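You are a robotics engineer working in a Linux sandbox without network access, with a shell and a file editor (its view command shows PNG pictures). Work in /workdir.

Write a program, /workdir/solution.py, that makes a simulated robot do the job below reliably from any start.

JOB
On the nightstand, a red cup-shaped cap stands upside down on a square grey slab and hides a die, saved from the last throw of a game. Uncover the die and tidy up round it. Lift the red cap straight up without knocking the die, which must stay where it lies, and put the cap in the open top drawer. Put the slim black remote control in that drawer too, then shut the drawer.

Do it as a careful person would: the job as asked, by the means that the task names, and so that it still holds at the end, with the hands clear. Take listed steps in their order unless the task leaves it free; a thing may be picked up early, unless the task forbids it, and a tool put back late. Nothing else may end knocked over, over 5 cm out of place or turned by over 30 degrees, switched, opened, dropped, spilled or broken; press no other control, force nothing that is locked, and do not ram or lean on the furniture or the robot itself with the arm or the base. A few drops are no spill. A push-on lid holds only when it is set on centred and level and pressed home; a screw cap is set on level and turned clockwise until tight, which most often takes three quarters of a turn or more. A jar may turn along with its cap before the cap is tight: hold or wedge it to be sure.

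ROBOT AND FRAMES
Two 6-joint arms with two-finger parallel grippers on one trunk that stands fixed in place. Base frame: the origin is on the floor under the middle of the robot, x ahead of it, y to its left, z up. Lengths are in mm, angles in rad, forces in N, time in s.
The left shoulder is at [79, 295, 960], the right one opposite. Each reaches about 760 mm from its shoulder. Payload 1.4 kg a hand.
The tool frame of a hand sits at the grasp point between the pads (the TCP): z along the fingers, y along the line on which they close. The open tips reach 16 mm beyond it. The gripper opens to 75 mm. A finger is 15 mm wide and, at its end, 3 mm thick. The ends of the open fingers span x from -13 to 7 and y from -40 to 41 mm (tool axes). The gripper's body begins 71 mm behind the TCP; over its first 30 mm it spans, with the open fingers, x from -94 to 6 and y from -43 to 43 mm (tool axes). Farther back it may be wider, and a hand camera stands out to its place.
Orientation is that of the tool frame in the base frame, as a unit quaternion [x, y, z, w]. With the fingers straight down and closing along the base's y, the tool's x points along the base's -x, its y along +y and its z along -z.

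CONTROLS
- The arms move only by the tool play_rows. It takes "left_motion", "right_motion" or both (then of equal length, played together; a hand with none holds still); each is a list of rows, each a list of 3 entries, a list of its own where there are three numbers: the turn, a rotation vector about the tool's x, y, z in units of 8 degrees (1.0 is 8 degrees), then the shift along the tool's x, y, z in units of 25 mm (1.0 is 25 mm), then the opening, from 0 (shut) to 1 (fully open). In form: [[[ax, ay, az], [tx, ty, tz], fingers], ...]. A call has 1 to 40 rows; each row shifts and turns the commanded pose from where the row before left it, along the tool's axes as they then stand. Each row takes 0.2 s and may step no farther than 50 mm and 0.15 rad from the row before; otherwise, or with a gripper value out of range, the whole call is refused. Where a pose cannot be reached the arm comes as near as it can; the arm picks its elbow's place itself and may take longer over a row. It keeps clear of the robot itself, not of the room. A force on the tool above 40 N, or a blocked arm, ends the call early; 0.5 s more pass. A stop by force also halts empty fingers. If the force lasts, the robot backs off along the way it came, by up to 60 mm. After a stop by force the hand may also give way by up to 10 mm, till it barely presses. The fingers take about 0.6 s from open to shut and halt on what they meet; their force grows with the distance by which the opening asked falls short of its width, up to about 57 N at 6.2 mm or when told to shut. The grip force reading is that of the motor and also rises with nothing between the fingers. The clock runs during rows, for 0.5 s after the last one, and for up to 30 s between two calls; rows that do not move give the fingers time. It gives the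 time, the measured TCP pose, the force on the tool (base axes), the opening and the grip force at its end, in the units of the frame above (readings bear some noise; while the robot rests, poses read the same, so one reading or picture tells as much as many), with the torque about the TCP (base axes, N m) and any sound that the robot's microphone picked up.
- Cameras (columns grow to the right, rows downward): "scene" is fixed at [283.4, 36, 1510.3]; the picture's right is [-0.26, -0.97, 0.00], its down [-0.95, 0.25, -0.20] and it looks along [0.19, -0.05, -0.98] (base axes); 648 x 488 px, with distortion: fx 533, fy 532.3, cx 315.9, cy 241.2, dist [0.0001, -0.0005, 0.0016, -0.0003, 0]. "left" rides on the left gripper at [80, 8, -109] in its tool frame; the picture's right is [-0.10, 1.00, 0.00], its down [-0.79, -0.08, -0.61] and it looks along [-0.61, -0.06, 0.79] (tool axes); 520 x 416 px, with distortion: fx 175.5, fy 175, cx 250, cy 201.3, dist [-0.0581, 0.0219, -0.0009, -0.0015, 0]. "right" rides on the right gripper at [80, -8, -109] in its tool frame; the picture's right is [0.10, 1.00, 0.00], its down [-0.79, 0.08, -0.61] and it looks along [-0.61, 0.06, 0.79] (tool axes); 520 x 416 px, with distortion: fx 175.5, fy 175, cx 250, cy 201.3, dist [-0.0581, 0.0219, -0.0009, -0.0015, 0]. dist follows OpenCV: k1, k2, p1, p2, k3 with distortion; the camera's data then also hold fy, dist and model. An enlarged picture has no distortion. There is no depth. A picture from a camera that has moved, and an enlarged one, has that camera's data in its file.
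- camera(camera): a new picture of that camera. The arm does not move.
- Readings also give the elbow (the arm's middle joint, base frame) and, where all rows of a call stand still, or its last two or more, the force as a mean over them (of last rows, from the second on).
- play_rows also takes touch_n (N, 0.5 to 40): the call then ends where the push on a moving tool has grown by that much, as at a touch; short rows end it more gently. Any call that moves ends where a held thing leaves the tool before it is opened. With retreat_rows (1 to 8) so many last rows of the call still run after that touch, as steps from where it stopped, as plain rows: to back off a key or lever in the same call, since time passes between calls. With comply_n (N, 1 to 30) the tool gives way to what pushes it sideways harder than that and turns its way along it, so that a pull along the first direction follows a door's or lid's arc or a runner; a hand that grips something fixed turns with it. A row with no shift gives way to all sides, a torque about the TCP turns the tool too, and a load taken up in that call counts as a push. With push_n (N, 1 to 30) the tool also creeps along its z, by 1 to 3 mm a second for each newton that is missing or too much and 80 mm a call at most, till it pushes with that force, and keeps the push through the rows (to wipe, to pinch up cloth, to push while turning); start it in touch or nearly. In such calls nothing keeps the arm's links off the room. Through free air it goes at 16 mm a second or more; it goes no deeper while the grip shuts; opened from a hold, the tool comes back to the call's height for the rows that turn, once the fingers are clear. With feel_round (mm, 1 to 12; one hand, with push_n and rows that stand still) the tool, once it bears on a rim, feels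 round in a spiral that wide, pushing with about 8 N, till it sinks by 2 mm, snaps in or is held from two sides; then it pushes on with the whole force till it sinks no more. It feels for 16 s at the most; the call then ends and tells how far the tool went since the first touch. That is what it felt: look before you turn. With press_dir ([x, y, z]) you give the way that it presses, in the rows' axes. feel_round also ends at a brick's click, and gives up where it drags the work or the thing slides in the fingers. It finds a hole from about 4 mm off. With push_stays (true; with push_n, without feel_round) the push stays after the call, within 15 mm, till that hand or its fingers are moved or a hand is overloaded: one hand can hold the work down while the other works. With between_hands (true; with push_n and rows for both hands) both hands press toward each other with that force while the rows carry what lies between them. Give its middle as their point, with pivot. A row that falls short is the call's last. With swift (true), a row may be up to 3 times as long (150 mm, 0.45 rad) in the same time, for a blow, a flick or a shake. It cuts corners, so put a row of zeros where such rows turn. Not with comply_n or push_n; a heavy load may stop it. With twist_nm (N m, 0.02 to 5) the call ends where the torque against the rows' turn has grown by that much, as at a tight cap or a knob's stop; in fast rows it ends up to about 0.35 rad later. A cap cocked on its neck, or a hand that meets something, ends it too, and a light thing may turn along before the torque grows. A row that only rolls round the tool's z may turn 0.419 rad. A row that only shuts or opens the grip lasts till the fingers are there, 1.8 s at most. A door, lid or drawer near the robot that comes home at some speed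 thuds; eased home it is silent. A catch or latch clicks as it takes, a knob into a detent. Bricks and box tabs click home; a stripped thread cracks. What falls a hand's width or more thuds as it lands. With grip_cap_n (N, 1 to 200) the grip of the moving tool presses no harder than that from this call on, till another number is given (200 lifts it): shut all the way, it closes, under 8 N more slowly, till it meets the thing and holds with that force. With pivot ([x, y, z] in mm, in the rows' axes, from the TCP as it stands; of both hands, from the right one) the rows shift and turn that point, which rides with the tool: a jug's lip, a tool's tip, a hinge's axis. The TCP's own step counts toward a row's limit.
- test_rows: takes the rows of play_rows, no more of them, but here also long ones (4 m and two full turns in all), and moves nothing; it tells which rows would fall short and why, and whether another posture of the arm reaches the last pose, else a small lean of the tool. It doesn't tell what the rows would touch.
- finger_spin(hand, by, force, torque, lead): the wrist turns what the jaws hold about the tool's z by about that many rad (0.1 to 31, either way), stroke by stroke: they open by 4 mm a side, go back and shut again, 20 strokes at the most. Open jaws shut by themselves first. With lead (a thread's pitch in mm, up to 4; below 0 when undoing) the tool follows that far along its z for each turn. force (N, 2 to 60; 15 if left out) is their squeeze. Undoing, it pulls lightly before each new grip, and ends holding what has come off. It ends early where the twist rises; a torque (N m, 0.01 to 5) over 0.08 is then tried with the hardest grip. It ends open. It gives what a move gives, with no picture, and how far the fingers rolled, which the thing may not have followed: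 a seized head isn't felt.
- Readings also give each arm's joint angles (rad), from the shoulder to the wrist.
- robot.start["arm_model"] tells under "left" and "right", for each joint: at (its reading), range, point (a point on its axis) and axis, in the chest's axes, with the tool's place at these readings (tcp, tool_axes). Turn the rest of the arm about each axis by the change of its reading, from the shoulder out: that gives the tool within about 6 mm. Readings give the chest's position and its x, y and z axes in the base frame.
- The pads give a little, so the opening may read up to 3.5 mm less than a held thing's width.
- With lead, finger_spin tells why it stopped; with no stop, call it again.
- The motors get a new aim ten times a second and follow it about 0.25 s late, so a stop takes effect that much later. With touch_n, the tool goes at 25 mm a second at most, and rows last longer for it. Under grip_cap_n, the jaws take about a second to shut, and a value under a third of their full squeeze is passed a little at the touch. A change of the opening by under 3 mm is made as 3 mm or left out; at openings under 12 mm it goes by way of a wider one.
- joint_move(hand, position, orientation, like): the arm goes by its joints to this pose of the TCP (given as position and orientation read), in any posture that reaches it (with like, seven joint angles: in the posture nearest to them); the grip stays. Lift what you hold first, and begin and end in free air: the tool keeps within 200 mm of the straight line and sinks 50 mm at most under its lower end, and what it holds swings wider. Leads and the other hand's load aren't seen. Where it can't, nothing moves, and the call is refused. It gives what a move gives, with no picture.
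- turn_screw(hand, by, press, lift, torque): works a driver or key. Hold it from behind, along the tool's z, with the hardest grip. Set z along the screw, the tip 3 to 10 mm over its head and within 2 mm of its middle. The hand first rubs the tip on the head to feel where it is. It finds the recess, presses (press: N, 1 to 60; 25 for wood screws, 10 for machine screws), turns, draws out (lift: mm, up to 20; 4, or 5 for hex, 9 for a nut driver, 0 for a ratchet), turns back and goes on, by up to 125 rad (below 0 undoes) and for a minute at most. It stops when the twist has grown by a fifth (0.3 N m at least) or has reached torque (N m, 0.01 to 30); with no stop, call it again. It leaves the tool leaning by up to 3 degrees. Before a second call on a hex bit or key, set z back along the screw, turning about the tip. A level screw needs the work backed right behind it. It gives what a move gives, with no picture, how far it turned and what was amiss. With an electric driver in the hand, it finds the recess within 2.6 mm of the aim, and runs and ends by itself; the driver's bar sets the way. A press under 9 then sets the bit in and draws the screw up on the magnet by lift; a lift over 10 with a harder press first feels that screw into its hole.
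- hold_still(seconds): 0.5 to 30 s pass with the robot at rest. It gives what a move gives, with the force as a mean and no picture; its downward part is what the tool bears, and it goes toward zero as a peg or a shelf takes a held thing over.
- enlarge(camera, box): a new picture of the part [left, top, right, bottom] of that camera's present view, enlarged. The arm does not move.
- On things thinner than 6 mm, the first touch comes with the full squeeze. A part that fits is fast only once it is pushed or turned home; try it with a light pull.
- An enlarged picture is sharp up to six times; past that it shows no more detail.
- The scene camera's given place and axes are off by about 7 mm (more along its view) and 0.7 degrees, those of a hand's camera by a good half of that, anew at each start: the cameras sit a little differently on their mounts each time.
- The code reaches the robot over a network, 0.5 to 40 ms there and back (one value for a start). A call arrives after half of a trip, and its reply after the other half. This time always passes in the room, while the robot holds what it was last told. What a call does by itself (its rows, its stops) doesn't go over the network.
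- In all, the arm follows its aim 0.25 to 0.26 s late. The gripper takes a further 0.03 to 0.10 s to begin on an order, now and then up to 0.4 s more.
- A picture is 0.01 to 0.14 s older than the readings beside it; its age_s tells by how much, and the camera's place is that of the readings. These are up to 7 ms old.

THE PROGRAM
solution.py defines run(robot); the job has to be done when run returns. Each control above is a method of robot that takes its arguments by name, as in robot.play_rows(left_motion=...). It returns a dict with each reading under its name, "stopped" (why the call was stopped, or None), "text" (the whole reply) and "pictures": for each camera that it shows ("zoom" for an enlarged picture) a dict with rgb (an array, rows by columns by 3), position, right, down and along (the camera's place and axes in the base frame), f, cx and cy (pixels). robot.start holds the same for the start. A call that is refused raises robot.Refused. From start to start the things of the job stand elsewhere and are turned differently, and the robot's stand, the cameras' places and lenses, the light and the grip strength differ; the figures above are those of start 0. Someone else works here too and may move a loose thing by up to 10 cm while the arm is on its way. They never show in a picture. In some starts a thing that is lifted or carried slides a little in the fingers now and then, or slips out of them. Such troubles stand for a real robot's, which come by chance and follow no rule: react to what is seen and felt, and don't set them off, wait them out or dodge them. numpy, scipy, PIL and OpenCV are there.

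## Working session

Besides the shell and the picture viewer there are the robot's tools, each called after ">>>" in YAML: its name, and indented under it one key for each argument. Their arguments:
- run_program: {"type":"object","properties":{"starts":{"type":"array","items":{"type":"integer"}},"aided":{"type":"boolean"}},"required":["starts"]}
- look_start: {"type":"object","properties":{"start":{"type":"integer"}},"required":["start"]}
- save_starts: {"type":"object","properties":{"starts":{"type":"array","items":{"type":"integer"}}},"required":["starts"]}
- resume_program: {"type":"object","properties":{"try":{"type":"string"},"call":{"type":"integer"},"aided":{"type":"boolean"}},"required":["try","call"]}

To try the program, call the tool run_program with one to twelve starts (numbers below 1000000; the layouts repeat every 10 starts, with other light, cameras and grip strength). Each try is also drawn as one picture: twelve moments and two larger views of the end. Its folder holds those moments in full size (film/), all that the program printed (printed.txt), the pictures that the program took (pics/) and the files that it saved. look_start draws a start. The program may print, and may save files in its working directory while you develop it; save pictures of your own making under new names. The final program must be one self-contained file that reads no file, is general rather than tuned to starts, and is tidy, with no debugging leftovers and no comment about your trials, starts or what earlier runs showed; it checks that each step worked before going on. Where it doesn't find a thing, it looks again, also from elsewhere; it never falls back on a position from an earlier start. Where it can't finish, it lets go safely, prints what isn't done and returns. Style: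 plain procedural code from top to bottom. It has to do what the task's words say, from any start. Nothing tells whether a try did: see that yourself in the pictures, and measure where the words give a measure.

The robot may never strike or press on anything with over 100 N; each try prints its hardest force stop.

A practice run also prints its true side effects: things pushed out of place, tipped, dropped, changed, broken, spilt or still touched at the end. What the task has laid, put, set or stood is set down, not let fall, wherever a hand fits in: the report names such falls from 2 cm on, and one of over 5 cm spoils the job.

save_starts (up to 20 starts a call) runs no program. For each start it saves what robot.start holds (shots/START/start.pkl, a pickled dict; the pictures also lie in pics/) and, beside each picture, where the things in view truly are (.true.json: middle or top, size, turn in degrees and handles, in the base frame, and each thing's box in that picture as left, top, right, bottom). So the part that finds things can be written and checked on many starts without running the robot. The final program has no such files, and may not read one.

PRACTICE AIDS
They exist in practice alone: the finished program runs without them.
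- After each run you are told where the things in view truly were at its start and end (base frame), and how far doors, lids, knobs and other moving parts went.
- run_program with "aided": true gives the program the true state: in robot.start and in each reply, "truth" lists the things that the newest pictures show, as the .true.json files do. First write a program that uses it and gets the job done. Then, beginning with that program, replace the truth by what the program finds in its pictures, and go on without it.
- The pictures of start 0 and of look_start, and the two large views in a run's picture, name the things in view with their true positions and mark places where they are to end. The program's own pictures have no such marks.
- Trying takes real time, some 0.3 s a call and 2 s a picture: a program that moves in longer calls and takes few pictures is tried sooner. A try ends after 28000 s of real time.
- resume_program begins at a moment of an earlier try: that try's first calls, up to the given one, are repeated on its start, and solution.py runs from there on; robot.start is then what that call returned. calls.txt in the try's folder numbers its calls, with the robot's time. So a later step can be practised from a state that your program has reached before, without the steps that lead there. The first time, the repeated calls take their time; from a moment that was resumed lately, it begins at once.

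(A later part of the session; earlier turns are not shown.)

View /workdir/dev/g0.png

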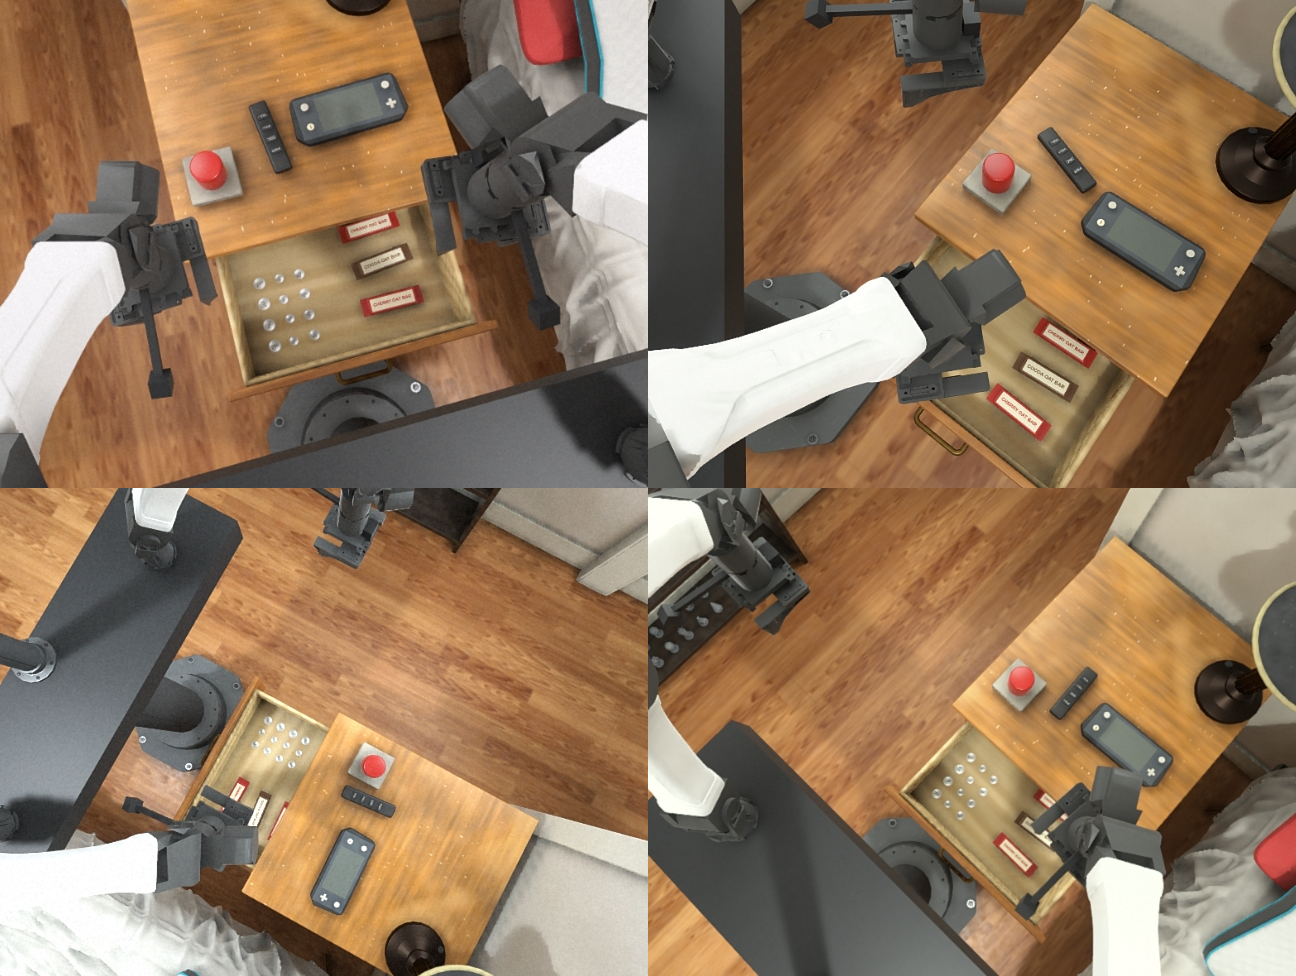

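View /workdir/dev/g4.png

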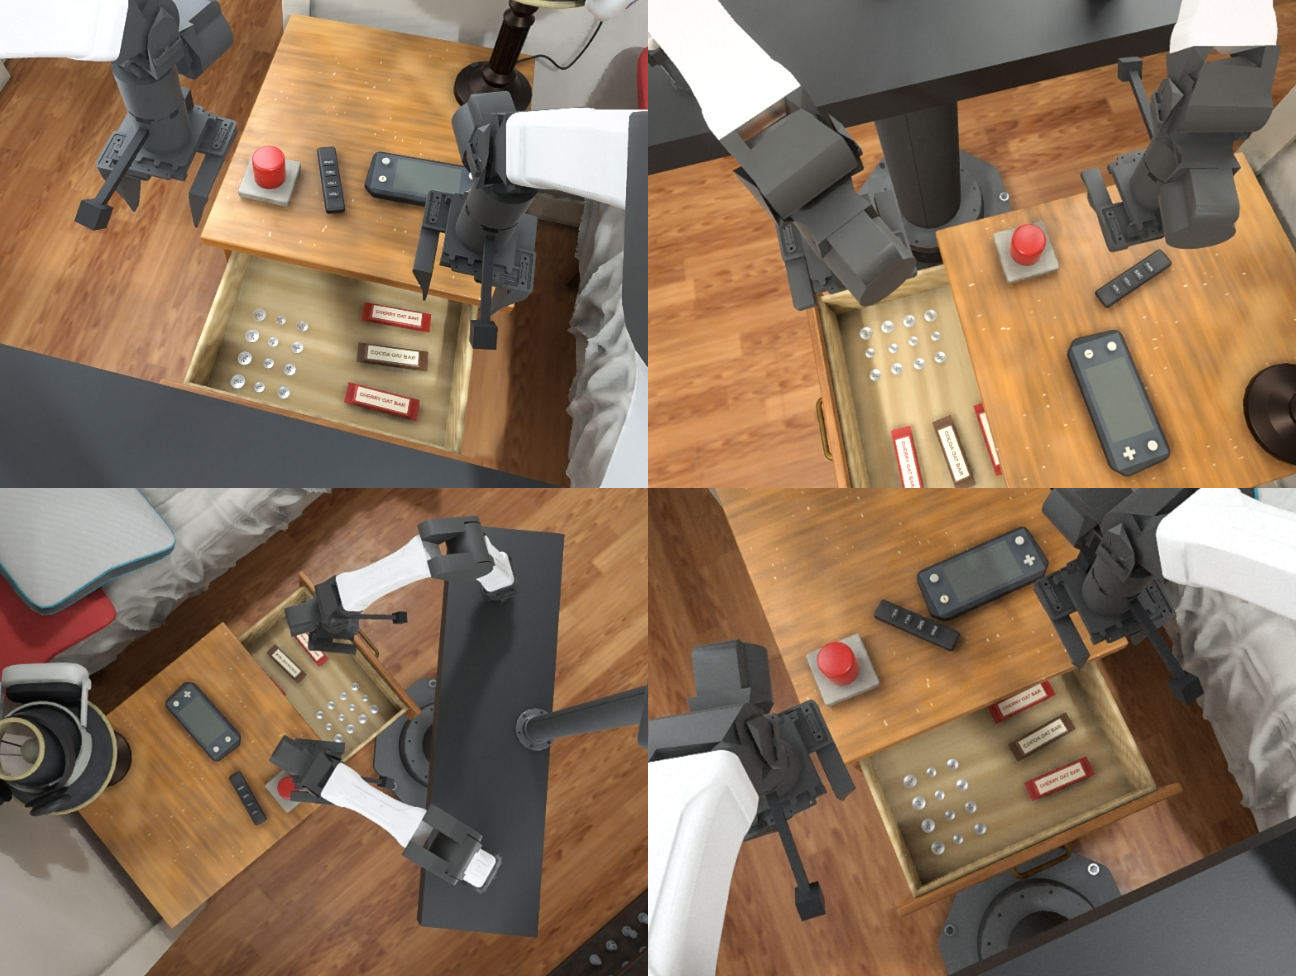

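View /workdir/dev/g8.png

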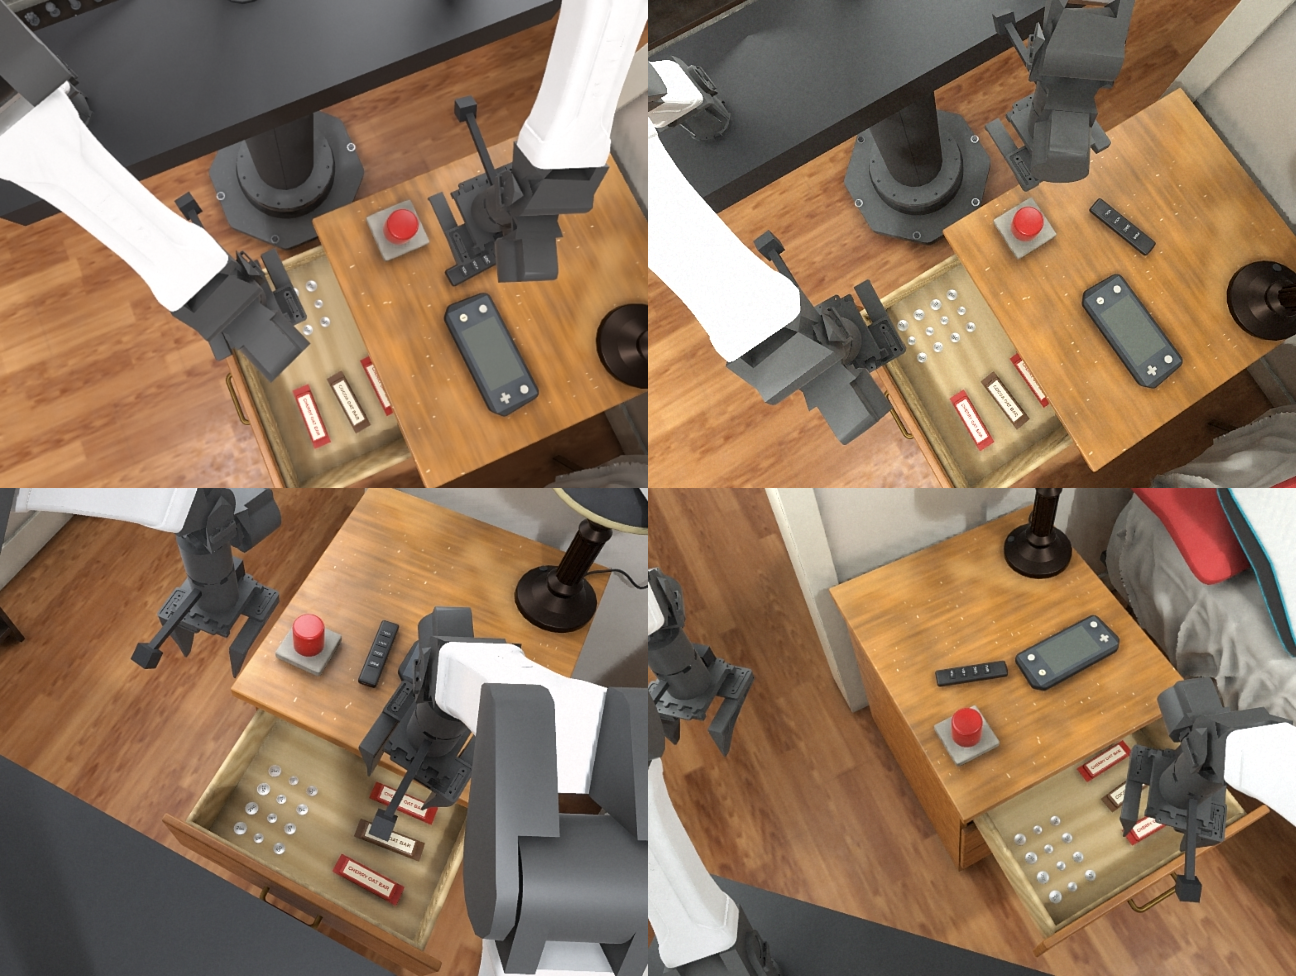

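View /workdir/dev/g12.png

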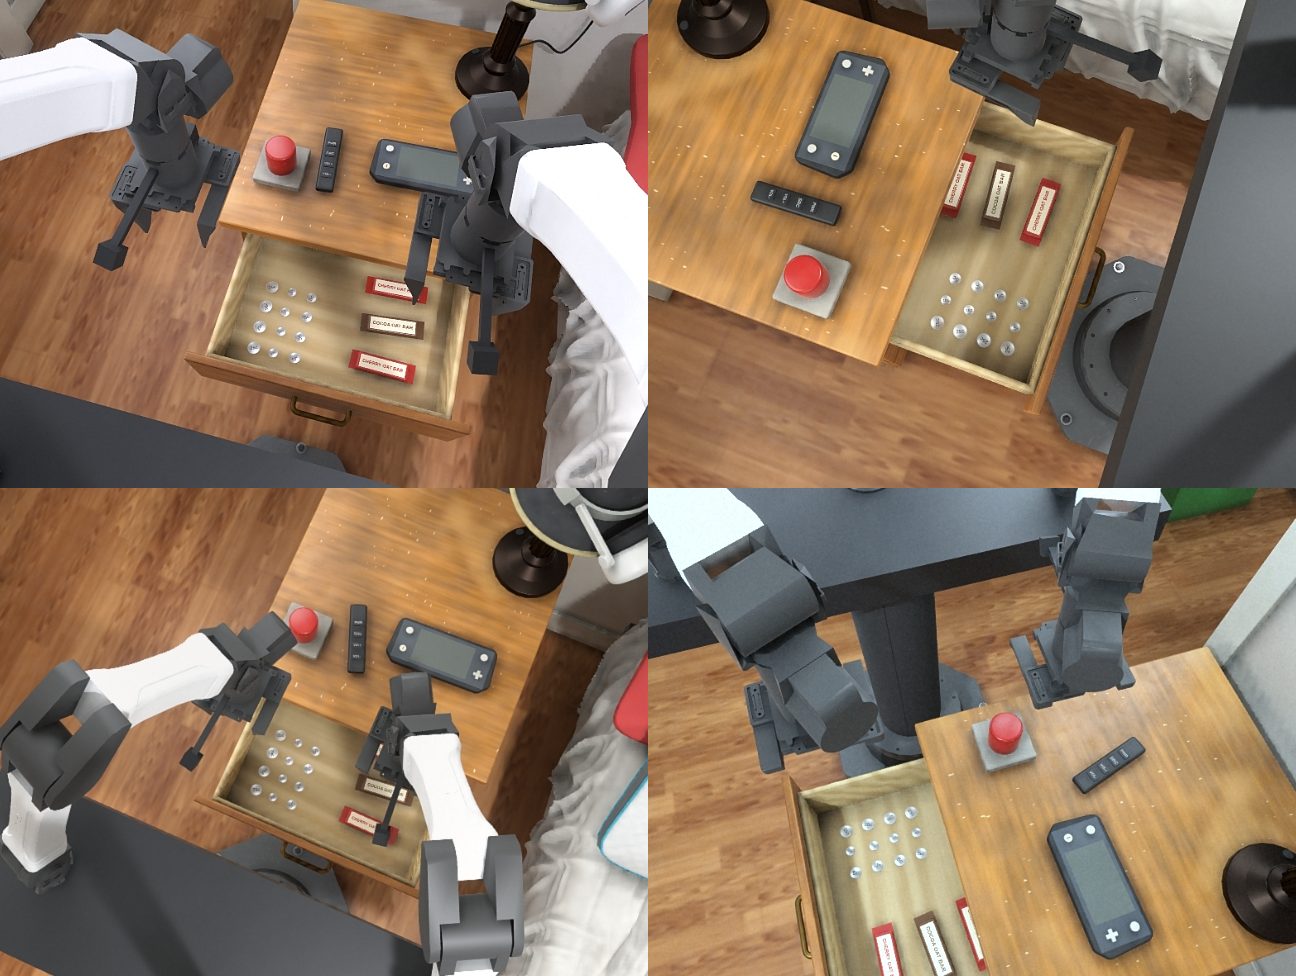

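View /workdir/dev/g16.png

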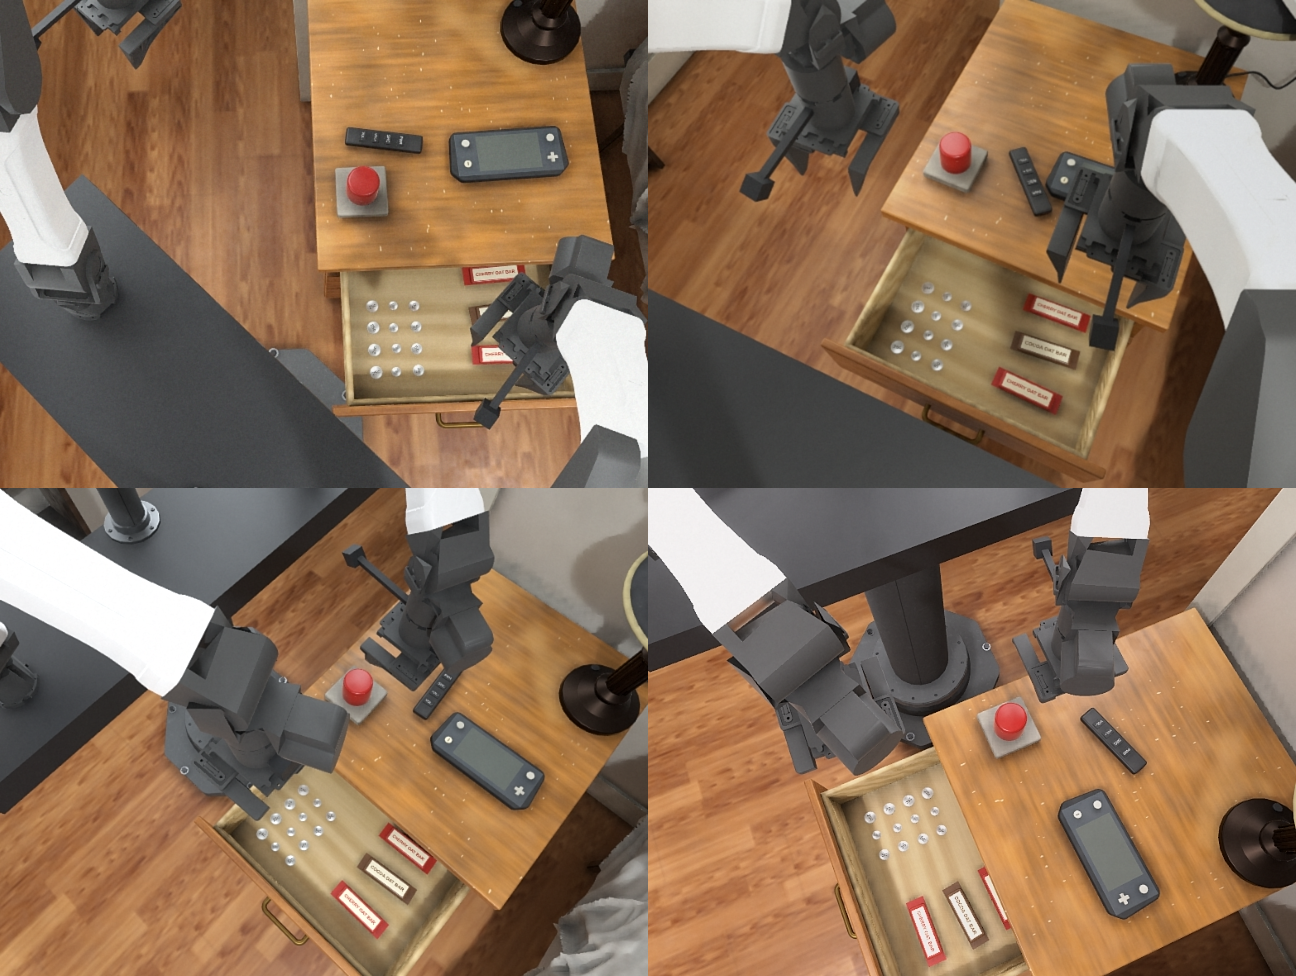

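```bash
cd /workdir; cat > dev/show2.py <<'E'
import pickle, json, numpy as np, cv2, sys
S=[pickle.load(open(f'shots/{s}/start.pkl','rb')) for s in range(20)]
ims=[S[s]['pictures']['left']['rgb'] for s in (0,1,5,6,8,9)]
g=np.vstack([np.hstack(ims[:3]),np.hstack(ims[3:])])
cv2.imwrite('dev/h.png',g[:,:,::-1])
for s in S:
    p=s['pictures']['left']; q=s['pictures']['right']
    print(p['f'],p['cx'],p['cy'],p['dist'],p['rgb'].shape,q['f'], s['pictures']['scene']['dist'])
E
python3 dev/show2.py
```

```text
175.5 250.0 201.3 [-0.0581  0.0219 -0.0009 -0.0015  0.    ] (416, 520, 3) 175.5 [ 0.0001 -0.0005  0.0016 -0.0003  0.    ]
175.5 250.0 201.3 [-0.0581  0.0219 -0.0009 -0.0015  0.    ] (416, 520, 3) 175.5 [ 0.0001 -0.0005  0.0016 -0.0003  0.    ]
175.5 250.0 201.3 [-0.0581  0.0219 -0.0009 -0.0015  0.    ] (416, 520, 3) 175.5 [ 0.0001 -0.0005  0.0016 -0.0003  0.    ]
175.5 250.0 201.3 [-0.0581  0.0219 -0.0009 -0.0015  0.    ] (416, 520, 3) 175.5 [ 0.0001 -0.0005  0.0016 -0.0003  0.    ]
175.5 250.0 201.3 [-0.0581  0.0219 -0.0009 -0.0015  0.    ] (416, 520, 3) 175.5 [ 0.0001 -0.0005  0.0016 -0.0003  0.    ]
175.5 250.0 201.3 [-0.0581  0.0219 -0.0009 -0.0015  0.    ] (416, 520, 3) 175.5 [ 0.0001 -0.0005  0.0016 -0.0003  0.    ]
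175.5 250.0 201.3 [-0.0581  0.0219 -0.0009 -0.0015  0.    ] (416, 520, 3) 175.5 [ 0.0001 -0.0005  0.0016 -0.0003  0.    ]
175.5 250.0 201.3 [-0.0581  0.0219 -0.0009 -0.0015  0.    ] (416, 520, 3) 175.5 [ 0.0001 -0.0005  0.0016 -0.0003  0.    ]
175.5 250.0 201.3 [-0.0581  0.0219 -0.0009 -0.0015  0.    ] (416, 520, 3) 175.5 [ 0.0001 -0.0005  0.0016 -0.0003  0.    ]
175.5 250.0 201.3 [-0.0581  0.0219 -0.0009 -0.0015  0.    ] (416, 520, 3) 175.5 [ 0.0001 -0.0005  0.0016 -0.0003  0.    ]
175.5 250.0 201.3 [-0.0581  0.0219 -0.0009 -0.0015  0.    ] (416, 520, 3) 175.5 [ 0.0001 -0.0005  0.0016 -0.0003  0.    ]
175.5 250.0 201.3 [-0.0581  0.0219 -0.0009 -0.0015  0.    ] (416, 520, 3) 175.5 [ 0.0001 -0.0005  0.0016 -0.0003  0.    ]
175.5 250.0 201.3 [-0.0581  0.0219 -0.0009 -0.0015  0.    ] (416, 520, 3) 175.5 [ 0.0001 -0.0005  0.0016 -0.0003  0.    ]
175.5 250.0 201.3 [-0.0581  0.0219 -0.0009 -0.0015  0.    ] (416, 520, 3) 175.5 [ 0.0001 -0.0005  0.0016 -0.0003  0.    ]
175.5 250.0 201.3 [-0.0581  0.0219 -0.0009 -0.0015  0.    ] (416, 520, 3) 175.5 [ 0.0001 -0.0005  0.0016 -0.0003  0.    ]
175.5 250.0 201.3 [-0.0581  0.0219 -0.0009 -0.0015  0.    ] (416, 520, 3) 175.5 [ 0.0001 -0.0005  0.0016 -0.0003  0.    ]
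175.5 250.0 201.3 [-0.0581  0.0219 -0.0009 -0.0015  0.    ] (416, 520, 3) 175.5 [ 0.0001 -0.0005  0.0016 -0.0003  0.    ]
175.5 250.0 201.3 [-0.0581  0.0219 -0.0009 -0.0015  0.    ] (416, 520, 3) 175.5 [ 0.0001 -0.0005  0.0016 -0.0003  0.    ]
175.5 250.0 201.3 [-0.0581  0.0219 -0.0009 -0.0015  0.    ] (416, 520, 3) 175.5 [ 0.0001 -0.0005  0.0016 -0.0003  0.    ]
175.5 250.0 201.3 [-0.0581  0.0219 -0.0009 -0.0015  0.    ] (416, 520, 3) 175.5 [ 0.0001 -0.0005  0.0016 -0.0003  0.    ]
```

View /workdir/dev/h.png

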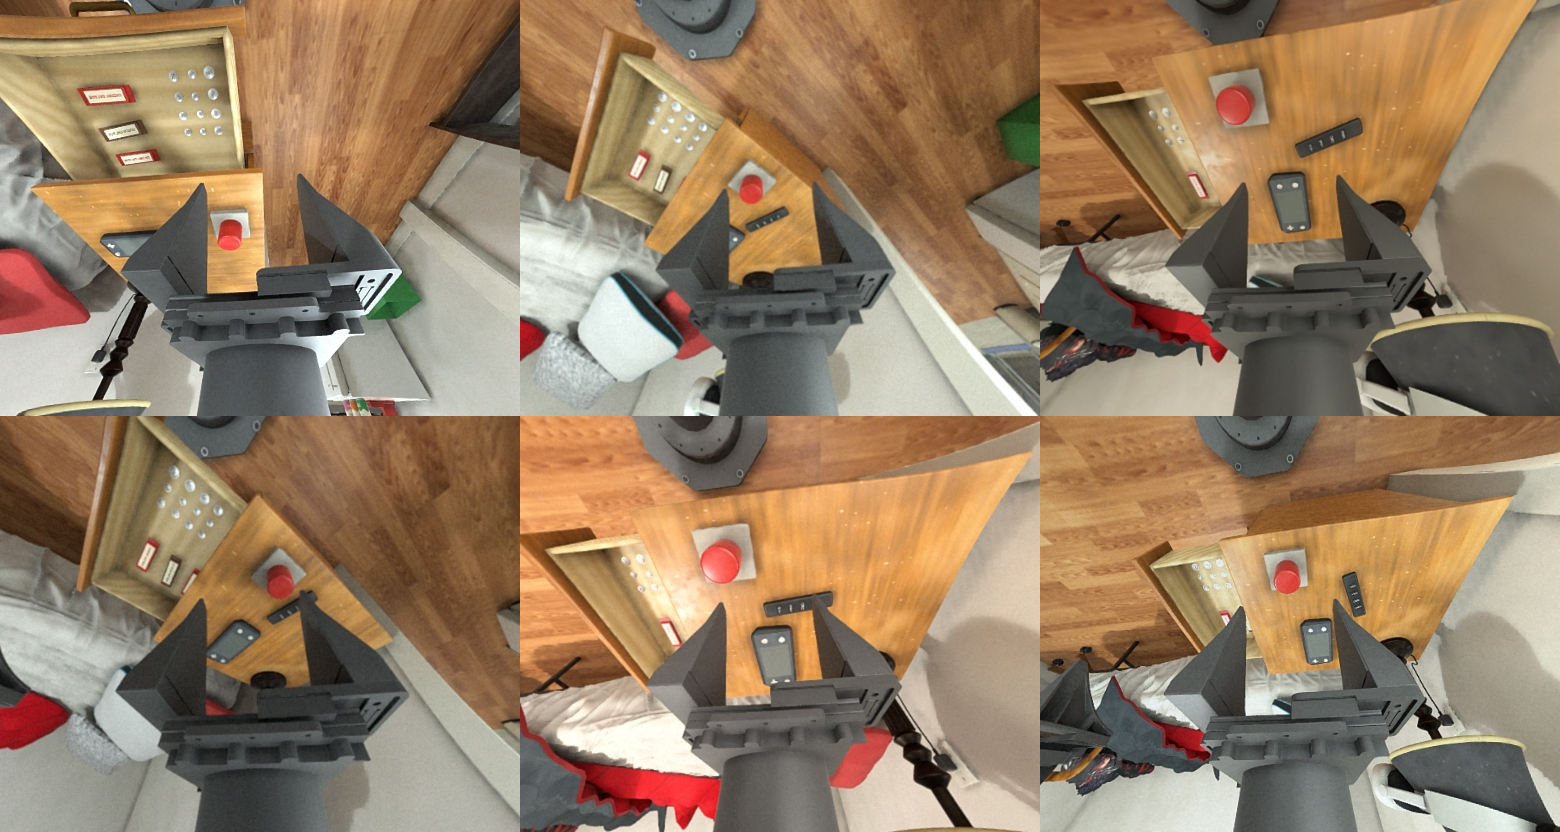

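```bash
cd /workdir; cat > dev/kin.py <<'E'
import pickle, numpy as np
from scipy.spatial.transform import Rotation as Rot
def rotm(v):
    return Rot.from_rotvec(v).as_matrix()
def fk(m,q,chest=np.array([0,0,960.])):
    R=np.eye(3); t=np.zeros(3); pts=[];axs=[]
    for i in range(7):
        a=np.array(m['axis'][i],float); p=np.array(m['point'][i],float)
        pts.append(R@p+t+chest); axs.append(R@a)
        if not a.any(): continue
        Q=rotm(a/np.linalg.norm(a)*(q[i]-m['at'][i]))
        t=R@(p-Q@p)+t; R=R@Q
    return R@np.array(m['tcp'])+t+chest, R@np.array(m['tool_axes']).T, np.array(pts),np.array(axs)
if __name__=='__main__':
    np.set_printoptions(precision=3,suppress=True,linewidth=150)
    S=[pickle.load(open(f'shots/{s}/start.pkl','rb')) for s in range(20)]
    for h in('left','right'):
        m=S[0]['arm_model'][h]
        for s in S[:6]:
            p,R,pts,axs=fk(m,s[h+'_joint angles'])
            print(p-s[h+'_position'], Rot.from_matrix(R@Rot.from_quat(s[h+'_orientation']).as_matrix().T).as_rotvec(), s[h+'_joint angles'])
        for s in S[:3]:
            p,R,pts,axs=fk(s['arm_model'][h],[0,0,0,0,0,np.pi/2,0])
            print(p,R,pts,axs,sep='\n') if s is S[0] else print(p)
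E
python3 dev/kin.py
```

```text
[0.408 0.543 0.355] [-0.001 -0.001  0.002] [0.274, 0.527, 0.0, 1.838, 0.771, 1.578, 0.274]
[-0.324  0.07  -0.207] [-0.001  0.001 -0.   ] [0.211, 0.532, 0.0, 1.501, 1.098, 1.576, 0.209]
[-0.425 -0.388 -0.301] [ 0.001  0.002 -0.   ] [-0.651, 0.639, 0.0, 1.777, 0.728, 1.581, -0.649]
[-0.142  0.326  0.185] [-0.001  0.001  0.001] [-0.649, 0.49, 0.0, 1.662, 0.977, 1.583, -0.644]
[-0.186 -0.164  0.075] [ 0.001 -0.002 -0.   ] [0.353, 0.396, 0.0, 1.775, 0.965, 1.578, 0.349]
[0.471 0.45  0.68 ] [ 0.002 -0.003 -0.   ] [0.262, 0.525, 0.0, 1.614, 1.0, 1.58, 0.262]
[  63.897  300.025 1709.403]
[[ 1. -0.  0.]
 [ 0.  1. -0.]
 [-0.  0.  1.]]
[[  60.     300.     919.1  ]
 [  79.972  299.918  960.   ]
 [  79.972  299.918  960.   ]
 [  79.923  300.007 1224.026]
 [  19.905  300.004 1469.074]
 [ -19.637  300.028 1543.061]
 [  19.87   300.029 1578.376]]
[[ 0.  0. -1.]
 [-0.  1.  0.]
 [ 0.  0.  0.]
 [-0.  1. -0.]
 [-0.  1. -0.]
 [-1. -0.  0.]
 [-0.  0. -1.]]
[  63.883  300.033 1709.315]
[  63.81   300.007 1709.4  ]
[ 0.148 -0.218 -0.21 ] [-0.     0.001 -0.   ] [0.34, 0.377, 0.0, 1.773, 1.0, 1.562, 0.34]
[0.636 0.352 0.505] [ 0.001 -0.002  0.   ] [0.438, 0.593, 0.0, 1.689, 0.852, 1.564, 0.438]
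[-0.168 -0.535 -0.369] [-0.001  0.002 -0.001] [0.49, 0.651, 0.0, 1.564, 0.925, 1.564, 0.487]
[-0.17  -0.274 -0.251] [ 0.     0.002 -0.003] [0.478, 0.613, 0.0, 1.566, 0.962, 1.562, 0.475]
[0.418 0.311 0.247] [ 0.    -0.001 -0.   ] [0.346, 0.485, 0.0, 1.887, 0.766, 1.576, 0.344]
[-0.331  0.314  0.061] [0.002 0.    0.   ] [0.433, 0.487, 0.0, 1.56, 1.091, 1.562, 0.429]
[  64.068 -300.033 1709.238]
[[ 1.  0. -0.]
 [-0.  1.  0.]
 [ 0. -0.  1.]]
[[  60.    -300.     919.1  ]
 [  79.958 -299.974  960.   ]
 [  79.958 -299.974  960.   ]
 [  80.05  -299.943 1224.005]
 [  20.047 -299.991 1468.97 ]
 [ -19.483 -300.01  1542.955]
 [  20.018 -299.98  1578.275]]
[[ 0.  0.  1.]
 [ 0.  1.  0.]
 [ 0.  0.  0.]
 [ 0.  1. -0.]
 [ 0.  1.  0.]
 [ 1. -0.  0.]
 [-0.  0.  1.]]
[  64.006 -300.029 1709.381]
[  63.921 -299.992 1709.295]
```

```bash
cd /workdir; cat > dev/reach.py <<'E'
import pickle, json, numpy as np
from scipy.spatial.transform import Rotation as Rot
def Rx(a): c,s=np.cos(a),np.sin(a); return np.array([[1,0,0],[0,c,-s],[0,s,c]])
def Ry(a): c,s=np.cos(a),np.sin(a); return np.array([[c,0,s],[0,1,0],[-s,0,c]])
def Rz(a): c,s=np.cos(a),np.sin(a); return np.array([[c,-s,0],[s,c,0],[0,0,1]])
def ik(side,p,R):
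    # wrist point on J6/J7 crossing lies in the arm's plane
    w=p-R@np.array([44,0,166.3])
    d=w[:2]-np.array([60,300*side]); a=np.arctan2(d[1],d[0]); r=np.hypot(*d)
    M=Rz(-a)@R   # = Ry(s) Rx(b) Rz(c)
    b=-np.arcsin(M[1,2]); s=np.arctan2(M[0,2],M[2,2])%(2*np.pi); c=np.arctan2(M[1,0],M[1,1])
    u=r-20-74*np.sin(s); v=w[2]-960-74*np.cos(s)
    L=np.hypot(u,v); l1,l2=264,np.hypot(245,60)
    ce=(L*L-l1*l1-l2*l2)/(2*l1*l2)
    if abs(ce)>1: return None,516.2-L
    e=np.arccos(ce); q2=np.arctan2(u,v)-np.arctan2(l2*np.sin(e),l1+l2*np.cos(e)); q4=e+np.arctan2(60,245)
    q=np.array([-side*a,q2,0,q4,s-q2-q4,np.pi/2-side*b,-side*c])
    return q,516.2-L
LO=np.array([-2.583,-1.536,-1,0.035,-1.536,0.035,-2.059]);HI=np.array([3.019,2.059,1,3.054,1.536,3.107,2.059])
def ok(side,p,R,m=8):
    q,mm=ik(side,p,R)
    return q is not None and mm>m and (q>LO+.08).all() and (q<HI-.08).all()
def pose(az,tilt,roll=0):
    return Rz(az)@Ry(np.pi-tilt)@Rx(roll)
if __name__=='__main__':
    np.set_printoptions(precision=3,suppress=True,linewidth=150)
    s=pickle.load(open('shots/1/start.pkl','rb'))
    for h,side in(('left',1),('right',-1)):
        print(ik(side,np.array(s[h+'_position']),Rot.from_quat(s[h+'_orientation']).as_matrix()),s[h+'_joint angles'])
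    import kin
    for h,side in(('left',1),('right',-1)):
        q=np.array([.3,.8,0,1.2,.4,1.2,.9]);p,R,_,_=kin.fk(s['arm_model'][h],q);print(ik(side,p,R))
    def best(side,p,azs):
        for t in range(0,75):
            r=[(int(np.degrees(az)),sg*t) for az in azs for sg in(1,-1) if ok(side,p,pose(az,np.radians(sg*t)))]
            if r: return r[0],r[-1]
    for k in range(10):
        T={}
        for c in ['scene','left','right']:
            for t in json.load(open(f'shots/{k}/pics/000_{c}.true.json'))['things']: T.setdefault(t['name'],t)
        cap=np.array(T['lid']['centre'])+[0,0,8]; rem=T['television remote']; dr=T['top nightstand drawer compartment']
        ax=np.array(T['top nightstand drawer']['axis']); ax/=np.linalg.norm(ax); lat=np.cross(ax,[0,0,1])
        print('---',k)
        azs=np.radians(np.arange(-180,180,10))
        for h,side in(('left',1),('right',-1)):
            ra=np.radians(rem['yaw']+90); u=np.array([np.cos(ra),np.sin(ra),0]); c=np.array(rem['centre'])+[0,0,8]
            if u@(c-[60,300*side,0])<0: u=-u
            print(h,'cap',best(side,cap,azs),'rem',best(side,c,[ra,ra+np.pi]),best(side,c-30*u,[ra,ra+np.pi]))
            for o in(-60,0,70):
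                d=np.array(dr['top'])+lat*8+ax*o; da=np.arctan2(ax[1],ax[0])
                print('      drawer',o,'cap',best(side,d+[0,0,34],azs),'rem along',best(side,d+[0,0,15],[da,da+np.pi]),'any',best(side,d+[0,0,15],azs))
E
cd dev; ln -sf ../shots shots; python3 reach.py
```

```text
(array([0.211, 0.533, 0.   , 1.499, 1.099, 1.577, 0.209]), np.float64(98.79660946581527)) [0.211, 0.532, 0.0, 1.501, 1.098, 1.576, 0.209]
(array([0.438, 0.593, 0.   , 1.691, 0.852, 1.564, 0.438]), np.float64(129.8414263445335)) [0.438, 0.593, 0.0, 1.689, 0.852, 1.564, 0.438]
(array([0.3, 0.8, 0. , 1.2, 0.4, 1.2, 0.9]), np.float64(58.24403427583974))
(array([0.3, 0.8, 0. , 1.2, 0.4, 1.2, 0.9]), np.float64(58.23973124947071))
--- 0
left cap ((-29, 23), (0, 23)) rem ((366, 64), (366, 64)) ((366, 49), (366, 49))
      drawer -60 cap ((-50, 25), (-29, 25)) rem along ((360, 35), (360, 35)) any ((-40, 28), (-40, 28))
      drawer 0 cap ((-160, 0), (70, 0)) rem along ((360, 18), (360, 18)) any ((-160, -9), (-160, -9))
      drawer 70 cap ((-160, 0), (59, 0)) rem along ((360, 2), (360, 2)) any ((-160, 0), (59, 0))
right cap ((40, 71), (40, 71)) rem None ((366, 51), (366, 51))
      drawer -60 cap ((150, -7), (150, -7)) rem along ((360, 20), (360, 20)) any ((10, 19), (50, 19))
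      drawer 0 cap ((-80, 0), (150, 0)) rem along ((360, 6), (360, 6)) any ((-80, 0), (150, 0))
      drawer 70 cap ((-70, 0), (160, 0)) rem along ((360, 0), (360, 0)) any ((-70, 0), (160, 0))
--- 1
left cap ((-130, 0), (100, 0)) rem None None
      drawer -60 cap None rem along None any None
      drawer 0 cap None rem along None any None
      drawer 70 cap None rem along None any None
right cap ((40, 55), (50, 55)) rem None None
      drawer -60 cap ((29, 38), (29, 38)) rem along None any None
      drawer 0 cap ((10, 21), (40, 21)) rem along ((45, 25), (45, 25)) any ((10, 24), (40, 24))
      drawer 70 cap ((-90, 0), (140, 0)) rem along ((45, 7), (45, 7)) any ((-90, 0), (140, 0))
--- 2
left cap ((-20, 35), (-10, 35)) rem None ((5, 56), (5, 56))
      drawer -60 cap ((-40, 38), (-29, 38)) rem along None any None
      drawer 0 cap ((-50, 23), (-29, 23)) rem along ((360, 32), (360, 32)) any ((-50, 26), (-29, 26))
      drawer 70 cap ((-160, 0), (70, 0)) rem along ((360, 13), (360, 13)) any ((-160, 0), (70, 0))
right cap None rem None None
      drawer -60 cap ((29, 27), (40, 27)) rem along ((360, 36), (360, 36)) any ((20, 31), (40, 31))
      drawer 0 cap ((-80, 0), (150, 0)) rem along ((360, 18), (360, 18)) any ((10, 17), (59, 17))
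      drawer 70 cap ((-70, 0), (150, 0)) rem along ((360, 2), (360, 2)) any ((-70, 0), (150, 0))
--- 3
left cap ((-29, 23), (0, 23)) rem None ((363, 53), (363, 53))
      drawer -60 cap ((-50, 25), (-29, 25)) rem along ((360, 35), (360, 35)) any ((-40, 28), (-40, 28))
      drawer 0 cap ((-160, 0), (70, 0)) rem along ((360, 18), (360, 18)) any ((-160, -9), (-160, -9))
      drawer 70 cap ((-160, 0), (59, 0)) rem along ((360, 2), (360, 2)) any ((-160, 0), (59, 0))
right cap ((40, 71), (40, 71)) rem None None
      drawer -60 cap ((150, -7), (150, -7)) rem along ((360, 20), (360, 20)) any ((10, 19), (50, 19))
      drawer 0 cap ((-80, 0), (150, 0)) rem along ((360, 6), (360, 6)) any ((-80, 0), (150, 0))
      drawer 70 cap ((-70, 0), (160, 0)) rem along ((360, 0), (360, 0)) any ((-70, 0), (160, 0))
--- 4
left cap ((-29, 23), (0, 23)) rem ((20, 63), (20, 63)) ((20, 50), (20, 50))
      drawer -60 cap ((-50, 25), (-29, 25)) rem along ((360, 35), (360, 35)) any ((-40, 28), (-40, 28))
      drawer 0 cap ((-160, 0), (70, 0)) rem along ((360, 18), (360, 18)) any ((-160, -9), (-160, -9))
      drawer 70 cap ((-160, 0), (59, 0)) rem along ((360, 2), (360, 2)) any ((-160, 0), (59, 0))
right cap ((40, 71), (40, 71)) rem ((20, 56), (20, 56)) ((20, 44), (20, 44))
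      drawer -60 cap ((150, -7), (150, -7)) rem along ((360, 20), (360, 20)) any ((10, 19), (50, 19))
      drawer 0 cap ((-80, 0), (150, 0)) rem along ((360, 6), (360, 6)) any ((-80, 0), (150, 0))
      drawer 70 cap ((-70, 0), (160, 0)) rem along ((360, 0), (360, 0)) any ((-70, 0), (160, 0))
--- 5
left cap ((-150, 0), (80, 0)) rem ((107, 0), (287, 0)) ((107, 0), (287, 0))
      drawer -60 cap None rem along None any None
      drawer 0 cap None rem along None any None
      drawer 70 cap None rem along None any None
right cap ((-59, 0), (170, 0)) rem None None
      drawer -60 cap ((20, 30), (29, 30)) rem along None any ((20, 35), (40, 35))
      drawer 0 cap ((20, 22), (29, 22)) rem along None any ((10, 26), (40, 26))
      drawer 70 cap ((-100, -9), (-100, -9)) rem along None any ((0, 19), (29, 19))
--- 6
left cap ((-130, 0), (100, 0)) rem ((-55, 12), (-55, 12)) ((-55, 5), (-55, 5))
      drawer -60 cap ((-50, 35), (-29, 35)) rem along None any ((-40, 45), (-40, 45))
      drawer 0 cap ((-59, 34), (-29, 34)) rem along None any ((-50, 41), (-40, 41))
      drawer 70 cap ((-59, 35), (-50, 35)) rem along None any None
right cap ((40, 38), (50, 38)) rem None None
      drawer -60 cap ((20, 19), (40, 19)) rem along ((45, 23), (45, 23)) any ((20, 22), (40, 22))
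      drawer 0 cap ((-80, 0), (140, 0)) rem along ((45, 8), (45, 8)) any ((-80, 0), (140, 0))
      drawer 70 cap ((-90, 0), (140, 0)) rem along ((45, 0), (45, 0)) any ((-90, 0), (140, 0))
--- 7
left cap ((-29, 23), (0, 23)) rem None None
      drawer -60 cap ((-50, 25), (-29, 25)) rem along ((360, 35), (360, 35)) any ((-40, 28), (-40, 28))
      drawer 0 cap ((-160, 0), (70, 0)) rem along ((360, 18), (360, 18)) any ((-160, -9), (-160, -9))
      drawer 70 cap ((-160, 0), (59, 0)) rem along ((360, 2), (360, 2)) any ((-160, 0), (59, 0))
right cap ((40, 71), (40, 71)) rem ((402, 48), (402, 48)) ((402, 38), (402, 38))
      drawer -60 cap ((150, -7), (150, -7)) rem along ((360, 20), (360, 20)) any ((10, 19), (50, 19))
      drawer 0 cap ((-80, 0), (150, 0)) rem along ((360, 6), (360, 6)) any ((-80, 0), (150, 0))
      drawer 70 cap ((-70, 0), (160, 0)) rem along ((360, 0), (360, 0)) any ((-70, 0), (160, 0))
--- 8
left cap ((-150, 0), (80, 0)) rem ((95, 0), (275, 0)) ((95, 0), (275, 0))
      drawer -60 cap None rem along None any None
      drawer 0 cap None rem along None any None
      drawer 70 cap None rem along None any None
right cap ((-59, 0), (170, 0)) rem None None
      drawer -60 cap ((20, 30), (29, 30)) rem along None any ((20, 35), (40, 35))
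      drawer 0 cap ((20, 22), (29, 22)) rem along None any ((10, 26), (40, 26))
      drawer 70 cap ((-100, -9), (-100, -9)) rem along None any ((0, 19), (29, 19))
--- 9
left cap ((-150, 0), (80, 0)) rem ((17, 0), (17, 0)) ((17, 0), (17, 0))
      drawer -60 cap None rem along None any None
      drawer 0 cap None rem along None any None
      drawer 70 cap None rem along None any None
right cap ((-70, 0), (160, 0)) rem None None
      drawer -60 cap ((20, 38), (20, 38)) rem along None any None
      drawer 0 cap ((10, 31), (20, 31)) rem along None any ((20, 36), (20, 36))
      drawer 70 cap ((10, 26), (10, 26)) rem along None any ((0, 30), (20, 30))
```

```bash
cd /workdir; cat > dev/base.py <<'E'
import pickle, numpy as np
from scipy.spatial.transform import Rotation as Rot
np.set_printoptions(precision=2,suppress=True,linewidth=170)
def Rx(a): c,s=np.cos(a),np.sin(a); return np.array([[1,0,0],[0,c,-s],[0,s,c]])
def Ry(a): c,s=np.cos(a),np.sin(a); return np.array([[c,0,s],[0,1,0],[-s,0,c]])
def Rz(a): c,s=np.cos(a),np.sin(a); return np.array([[c,-s,0],[s,c,0],[0,0,1]])
def pose(az,tilt,roll=0):
    return Rz(np.radians(az))@Ry(np.pi-np.radians(tilt))@Rx(np.radians(roll))
LOG=[]; CMD={}; G={'left':1.0,'right':1.0}
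def rd(r,h): return np.array(r[h+'_position']),Rot.from_quat(r[h+'_orientation']).as_matrix()
def init(robot):
    LOG.append(('start',robot.start,None))
    for h in('left','right'): CMD[h]=rd(robot.start,h)
def go(robot,h,p,R,g=None,step=25,tag='',still=2,**kw):
    p0,R0=CMD[h]; p=np.array(p,float)
    if g is not None: G[h]=g
    w=Rot.from_matrix(R0.T@R).as_rotvec()
    n=int(max(1,np.ceil(np.linalg.norm(p-p0)/step),np.ceil(np.linalg.norm(w)/0.1)))
    rows=[];Rc=R0
    for i in range(n):
        rows.append([list(np.degrees(w/n)/8),list(Rc.T@(p-p0)/n/25),G[h]]); Rc=Rc@Rot.from_rotvec(w/n).as_matrix()
    rows+=[[[0,0,0],[0,0,0],G[h]]]*still
    for i in range(0,len(rows),40): r=robot.play_rows(**{h+'_motion':rows[i:i+40]},**kw)
    CMD[h]=(p,R); pm,Rm=rd(r,h)
    print(tag,h,'t',r['t'],'cmd',p,'err',pm-p,'deg',np.degrees(Rot.from_matrix(Rm@R.T).as_rotvec()),'F',r[h+'_wrist_force'],'w',r[h+'_grip_width'],r['stopped'],list(r.get('pictures',{})))
    LOG.append((tag,r,dict(CMD)))
    return r
def cam(robot,c,tag=''):
    r=robot.camera(camera=c); LOG.append(('cam:'+c+':'+tag,r,dict(CMD))); return r
def zoom(robot,c,box,tag=''):
    r=robot.enlarge(camera=c,box=[int(b) for b in box]); LOG.append(('zoom:'+c+':'+tag,r,dict(CMD))); return r
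def save(): pickle.dump(LOG,open('log.pkl','wb'))
E
cat > dev/e1.py <<'E'
def run(robot):
    init(robot)
    r=go(robot,'left',*CMD['left'],tag='zero'); print(r['text'])
    r=go(robot,'left',*CMD['left'],tag='zero')
    go(robot,'left',[280,320,900],pose(0,0),tag='park')
    go(robot,'right',[280,-320,900],pose(0,0),tag='park')
    for i in range(2): go(robot,'left',*CMD['left'],tag='zero')
    r=cam(robot,'scene'); print(r['text'])
    r=zoom(robot,'scene',[0,0,648,488]); print(r['text'],{k:(v if k!='rgb' else v.shape) for k,v in r['pictures']['zoom'].items()})
    r=zoom(robot,'scene',[160,60,420,255]); print({k:(v if k!='rgb' else v.shape) for k,v in r['pictures']['zoom'].items()})
    r=zoom(robot,'scene',[200,190,510,420])
    for p,R in [([450,140,800],pose(-20,10)),([540,150,760],pose(-15,30)),([580,145,720],pose(-15,35)),([590,60,700],pose(-10,45)),([520,60,720],pose(0,25)),([450,100,720],pose(60,0)),([450,100,720],pose(-100,0)),([400,0,650],pose(-30,15)),([450,140,800],pose(-20,10))]:
        go(robot,'left',p,R,tag='mv'); cam(robot,'left'); cam(robot,'scene')
    r=zoom(robot,'left',[130,60,390,268]); print({k:(v if k!='rgb' else v.shape) for k,v in r['pictures']['zoom'].items()})
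    r=zoom(robot,'left',[0,0,520,416]); print({k:(v if k!='rgb' else v.shape) for k,v in r['pictures']['zoom'].items()})
    print(robot.test_rows(left_motion=[[[0,0,0],[-20,0,0],1]]))
    for g in (.7,.4,0,1):
        go(robot,'left',*CMD['left'],g=g,still=5); cam(robot,'left'); zoom(robot,'left',[170,140,340,276])
    # the left hand seen from the side by the right hand's camera
    go(robot,'left',[420,120,820],pose(0,0))
    go(robot,'right',[420,-170,900],pose(90,55)); cam(robot,'right'); zoom(robot,'right',[130,40,390,248])
    save()
E
cat dev/base.py dev/e1.py > solution.py
```

```text
(no output)
```

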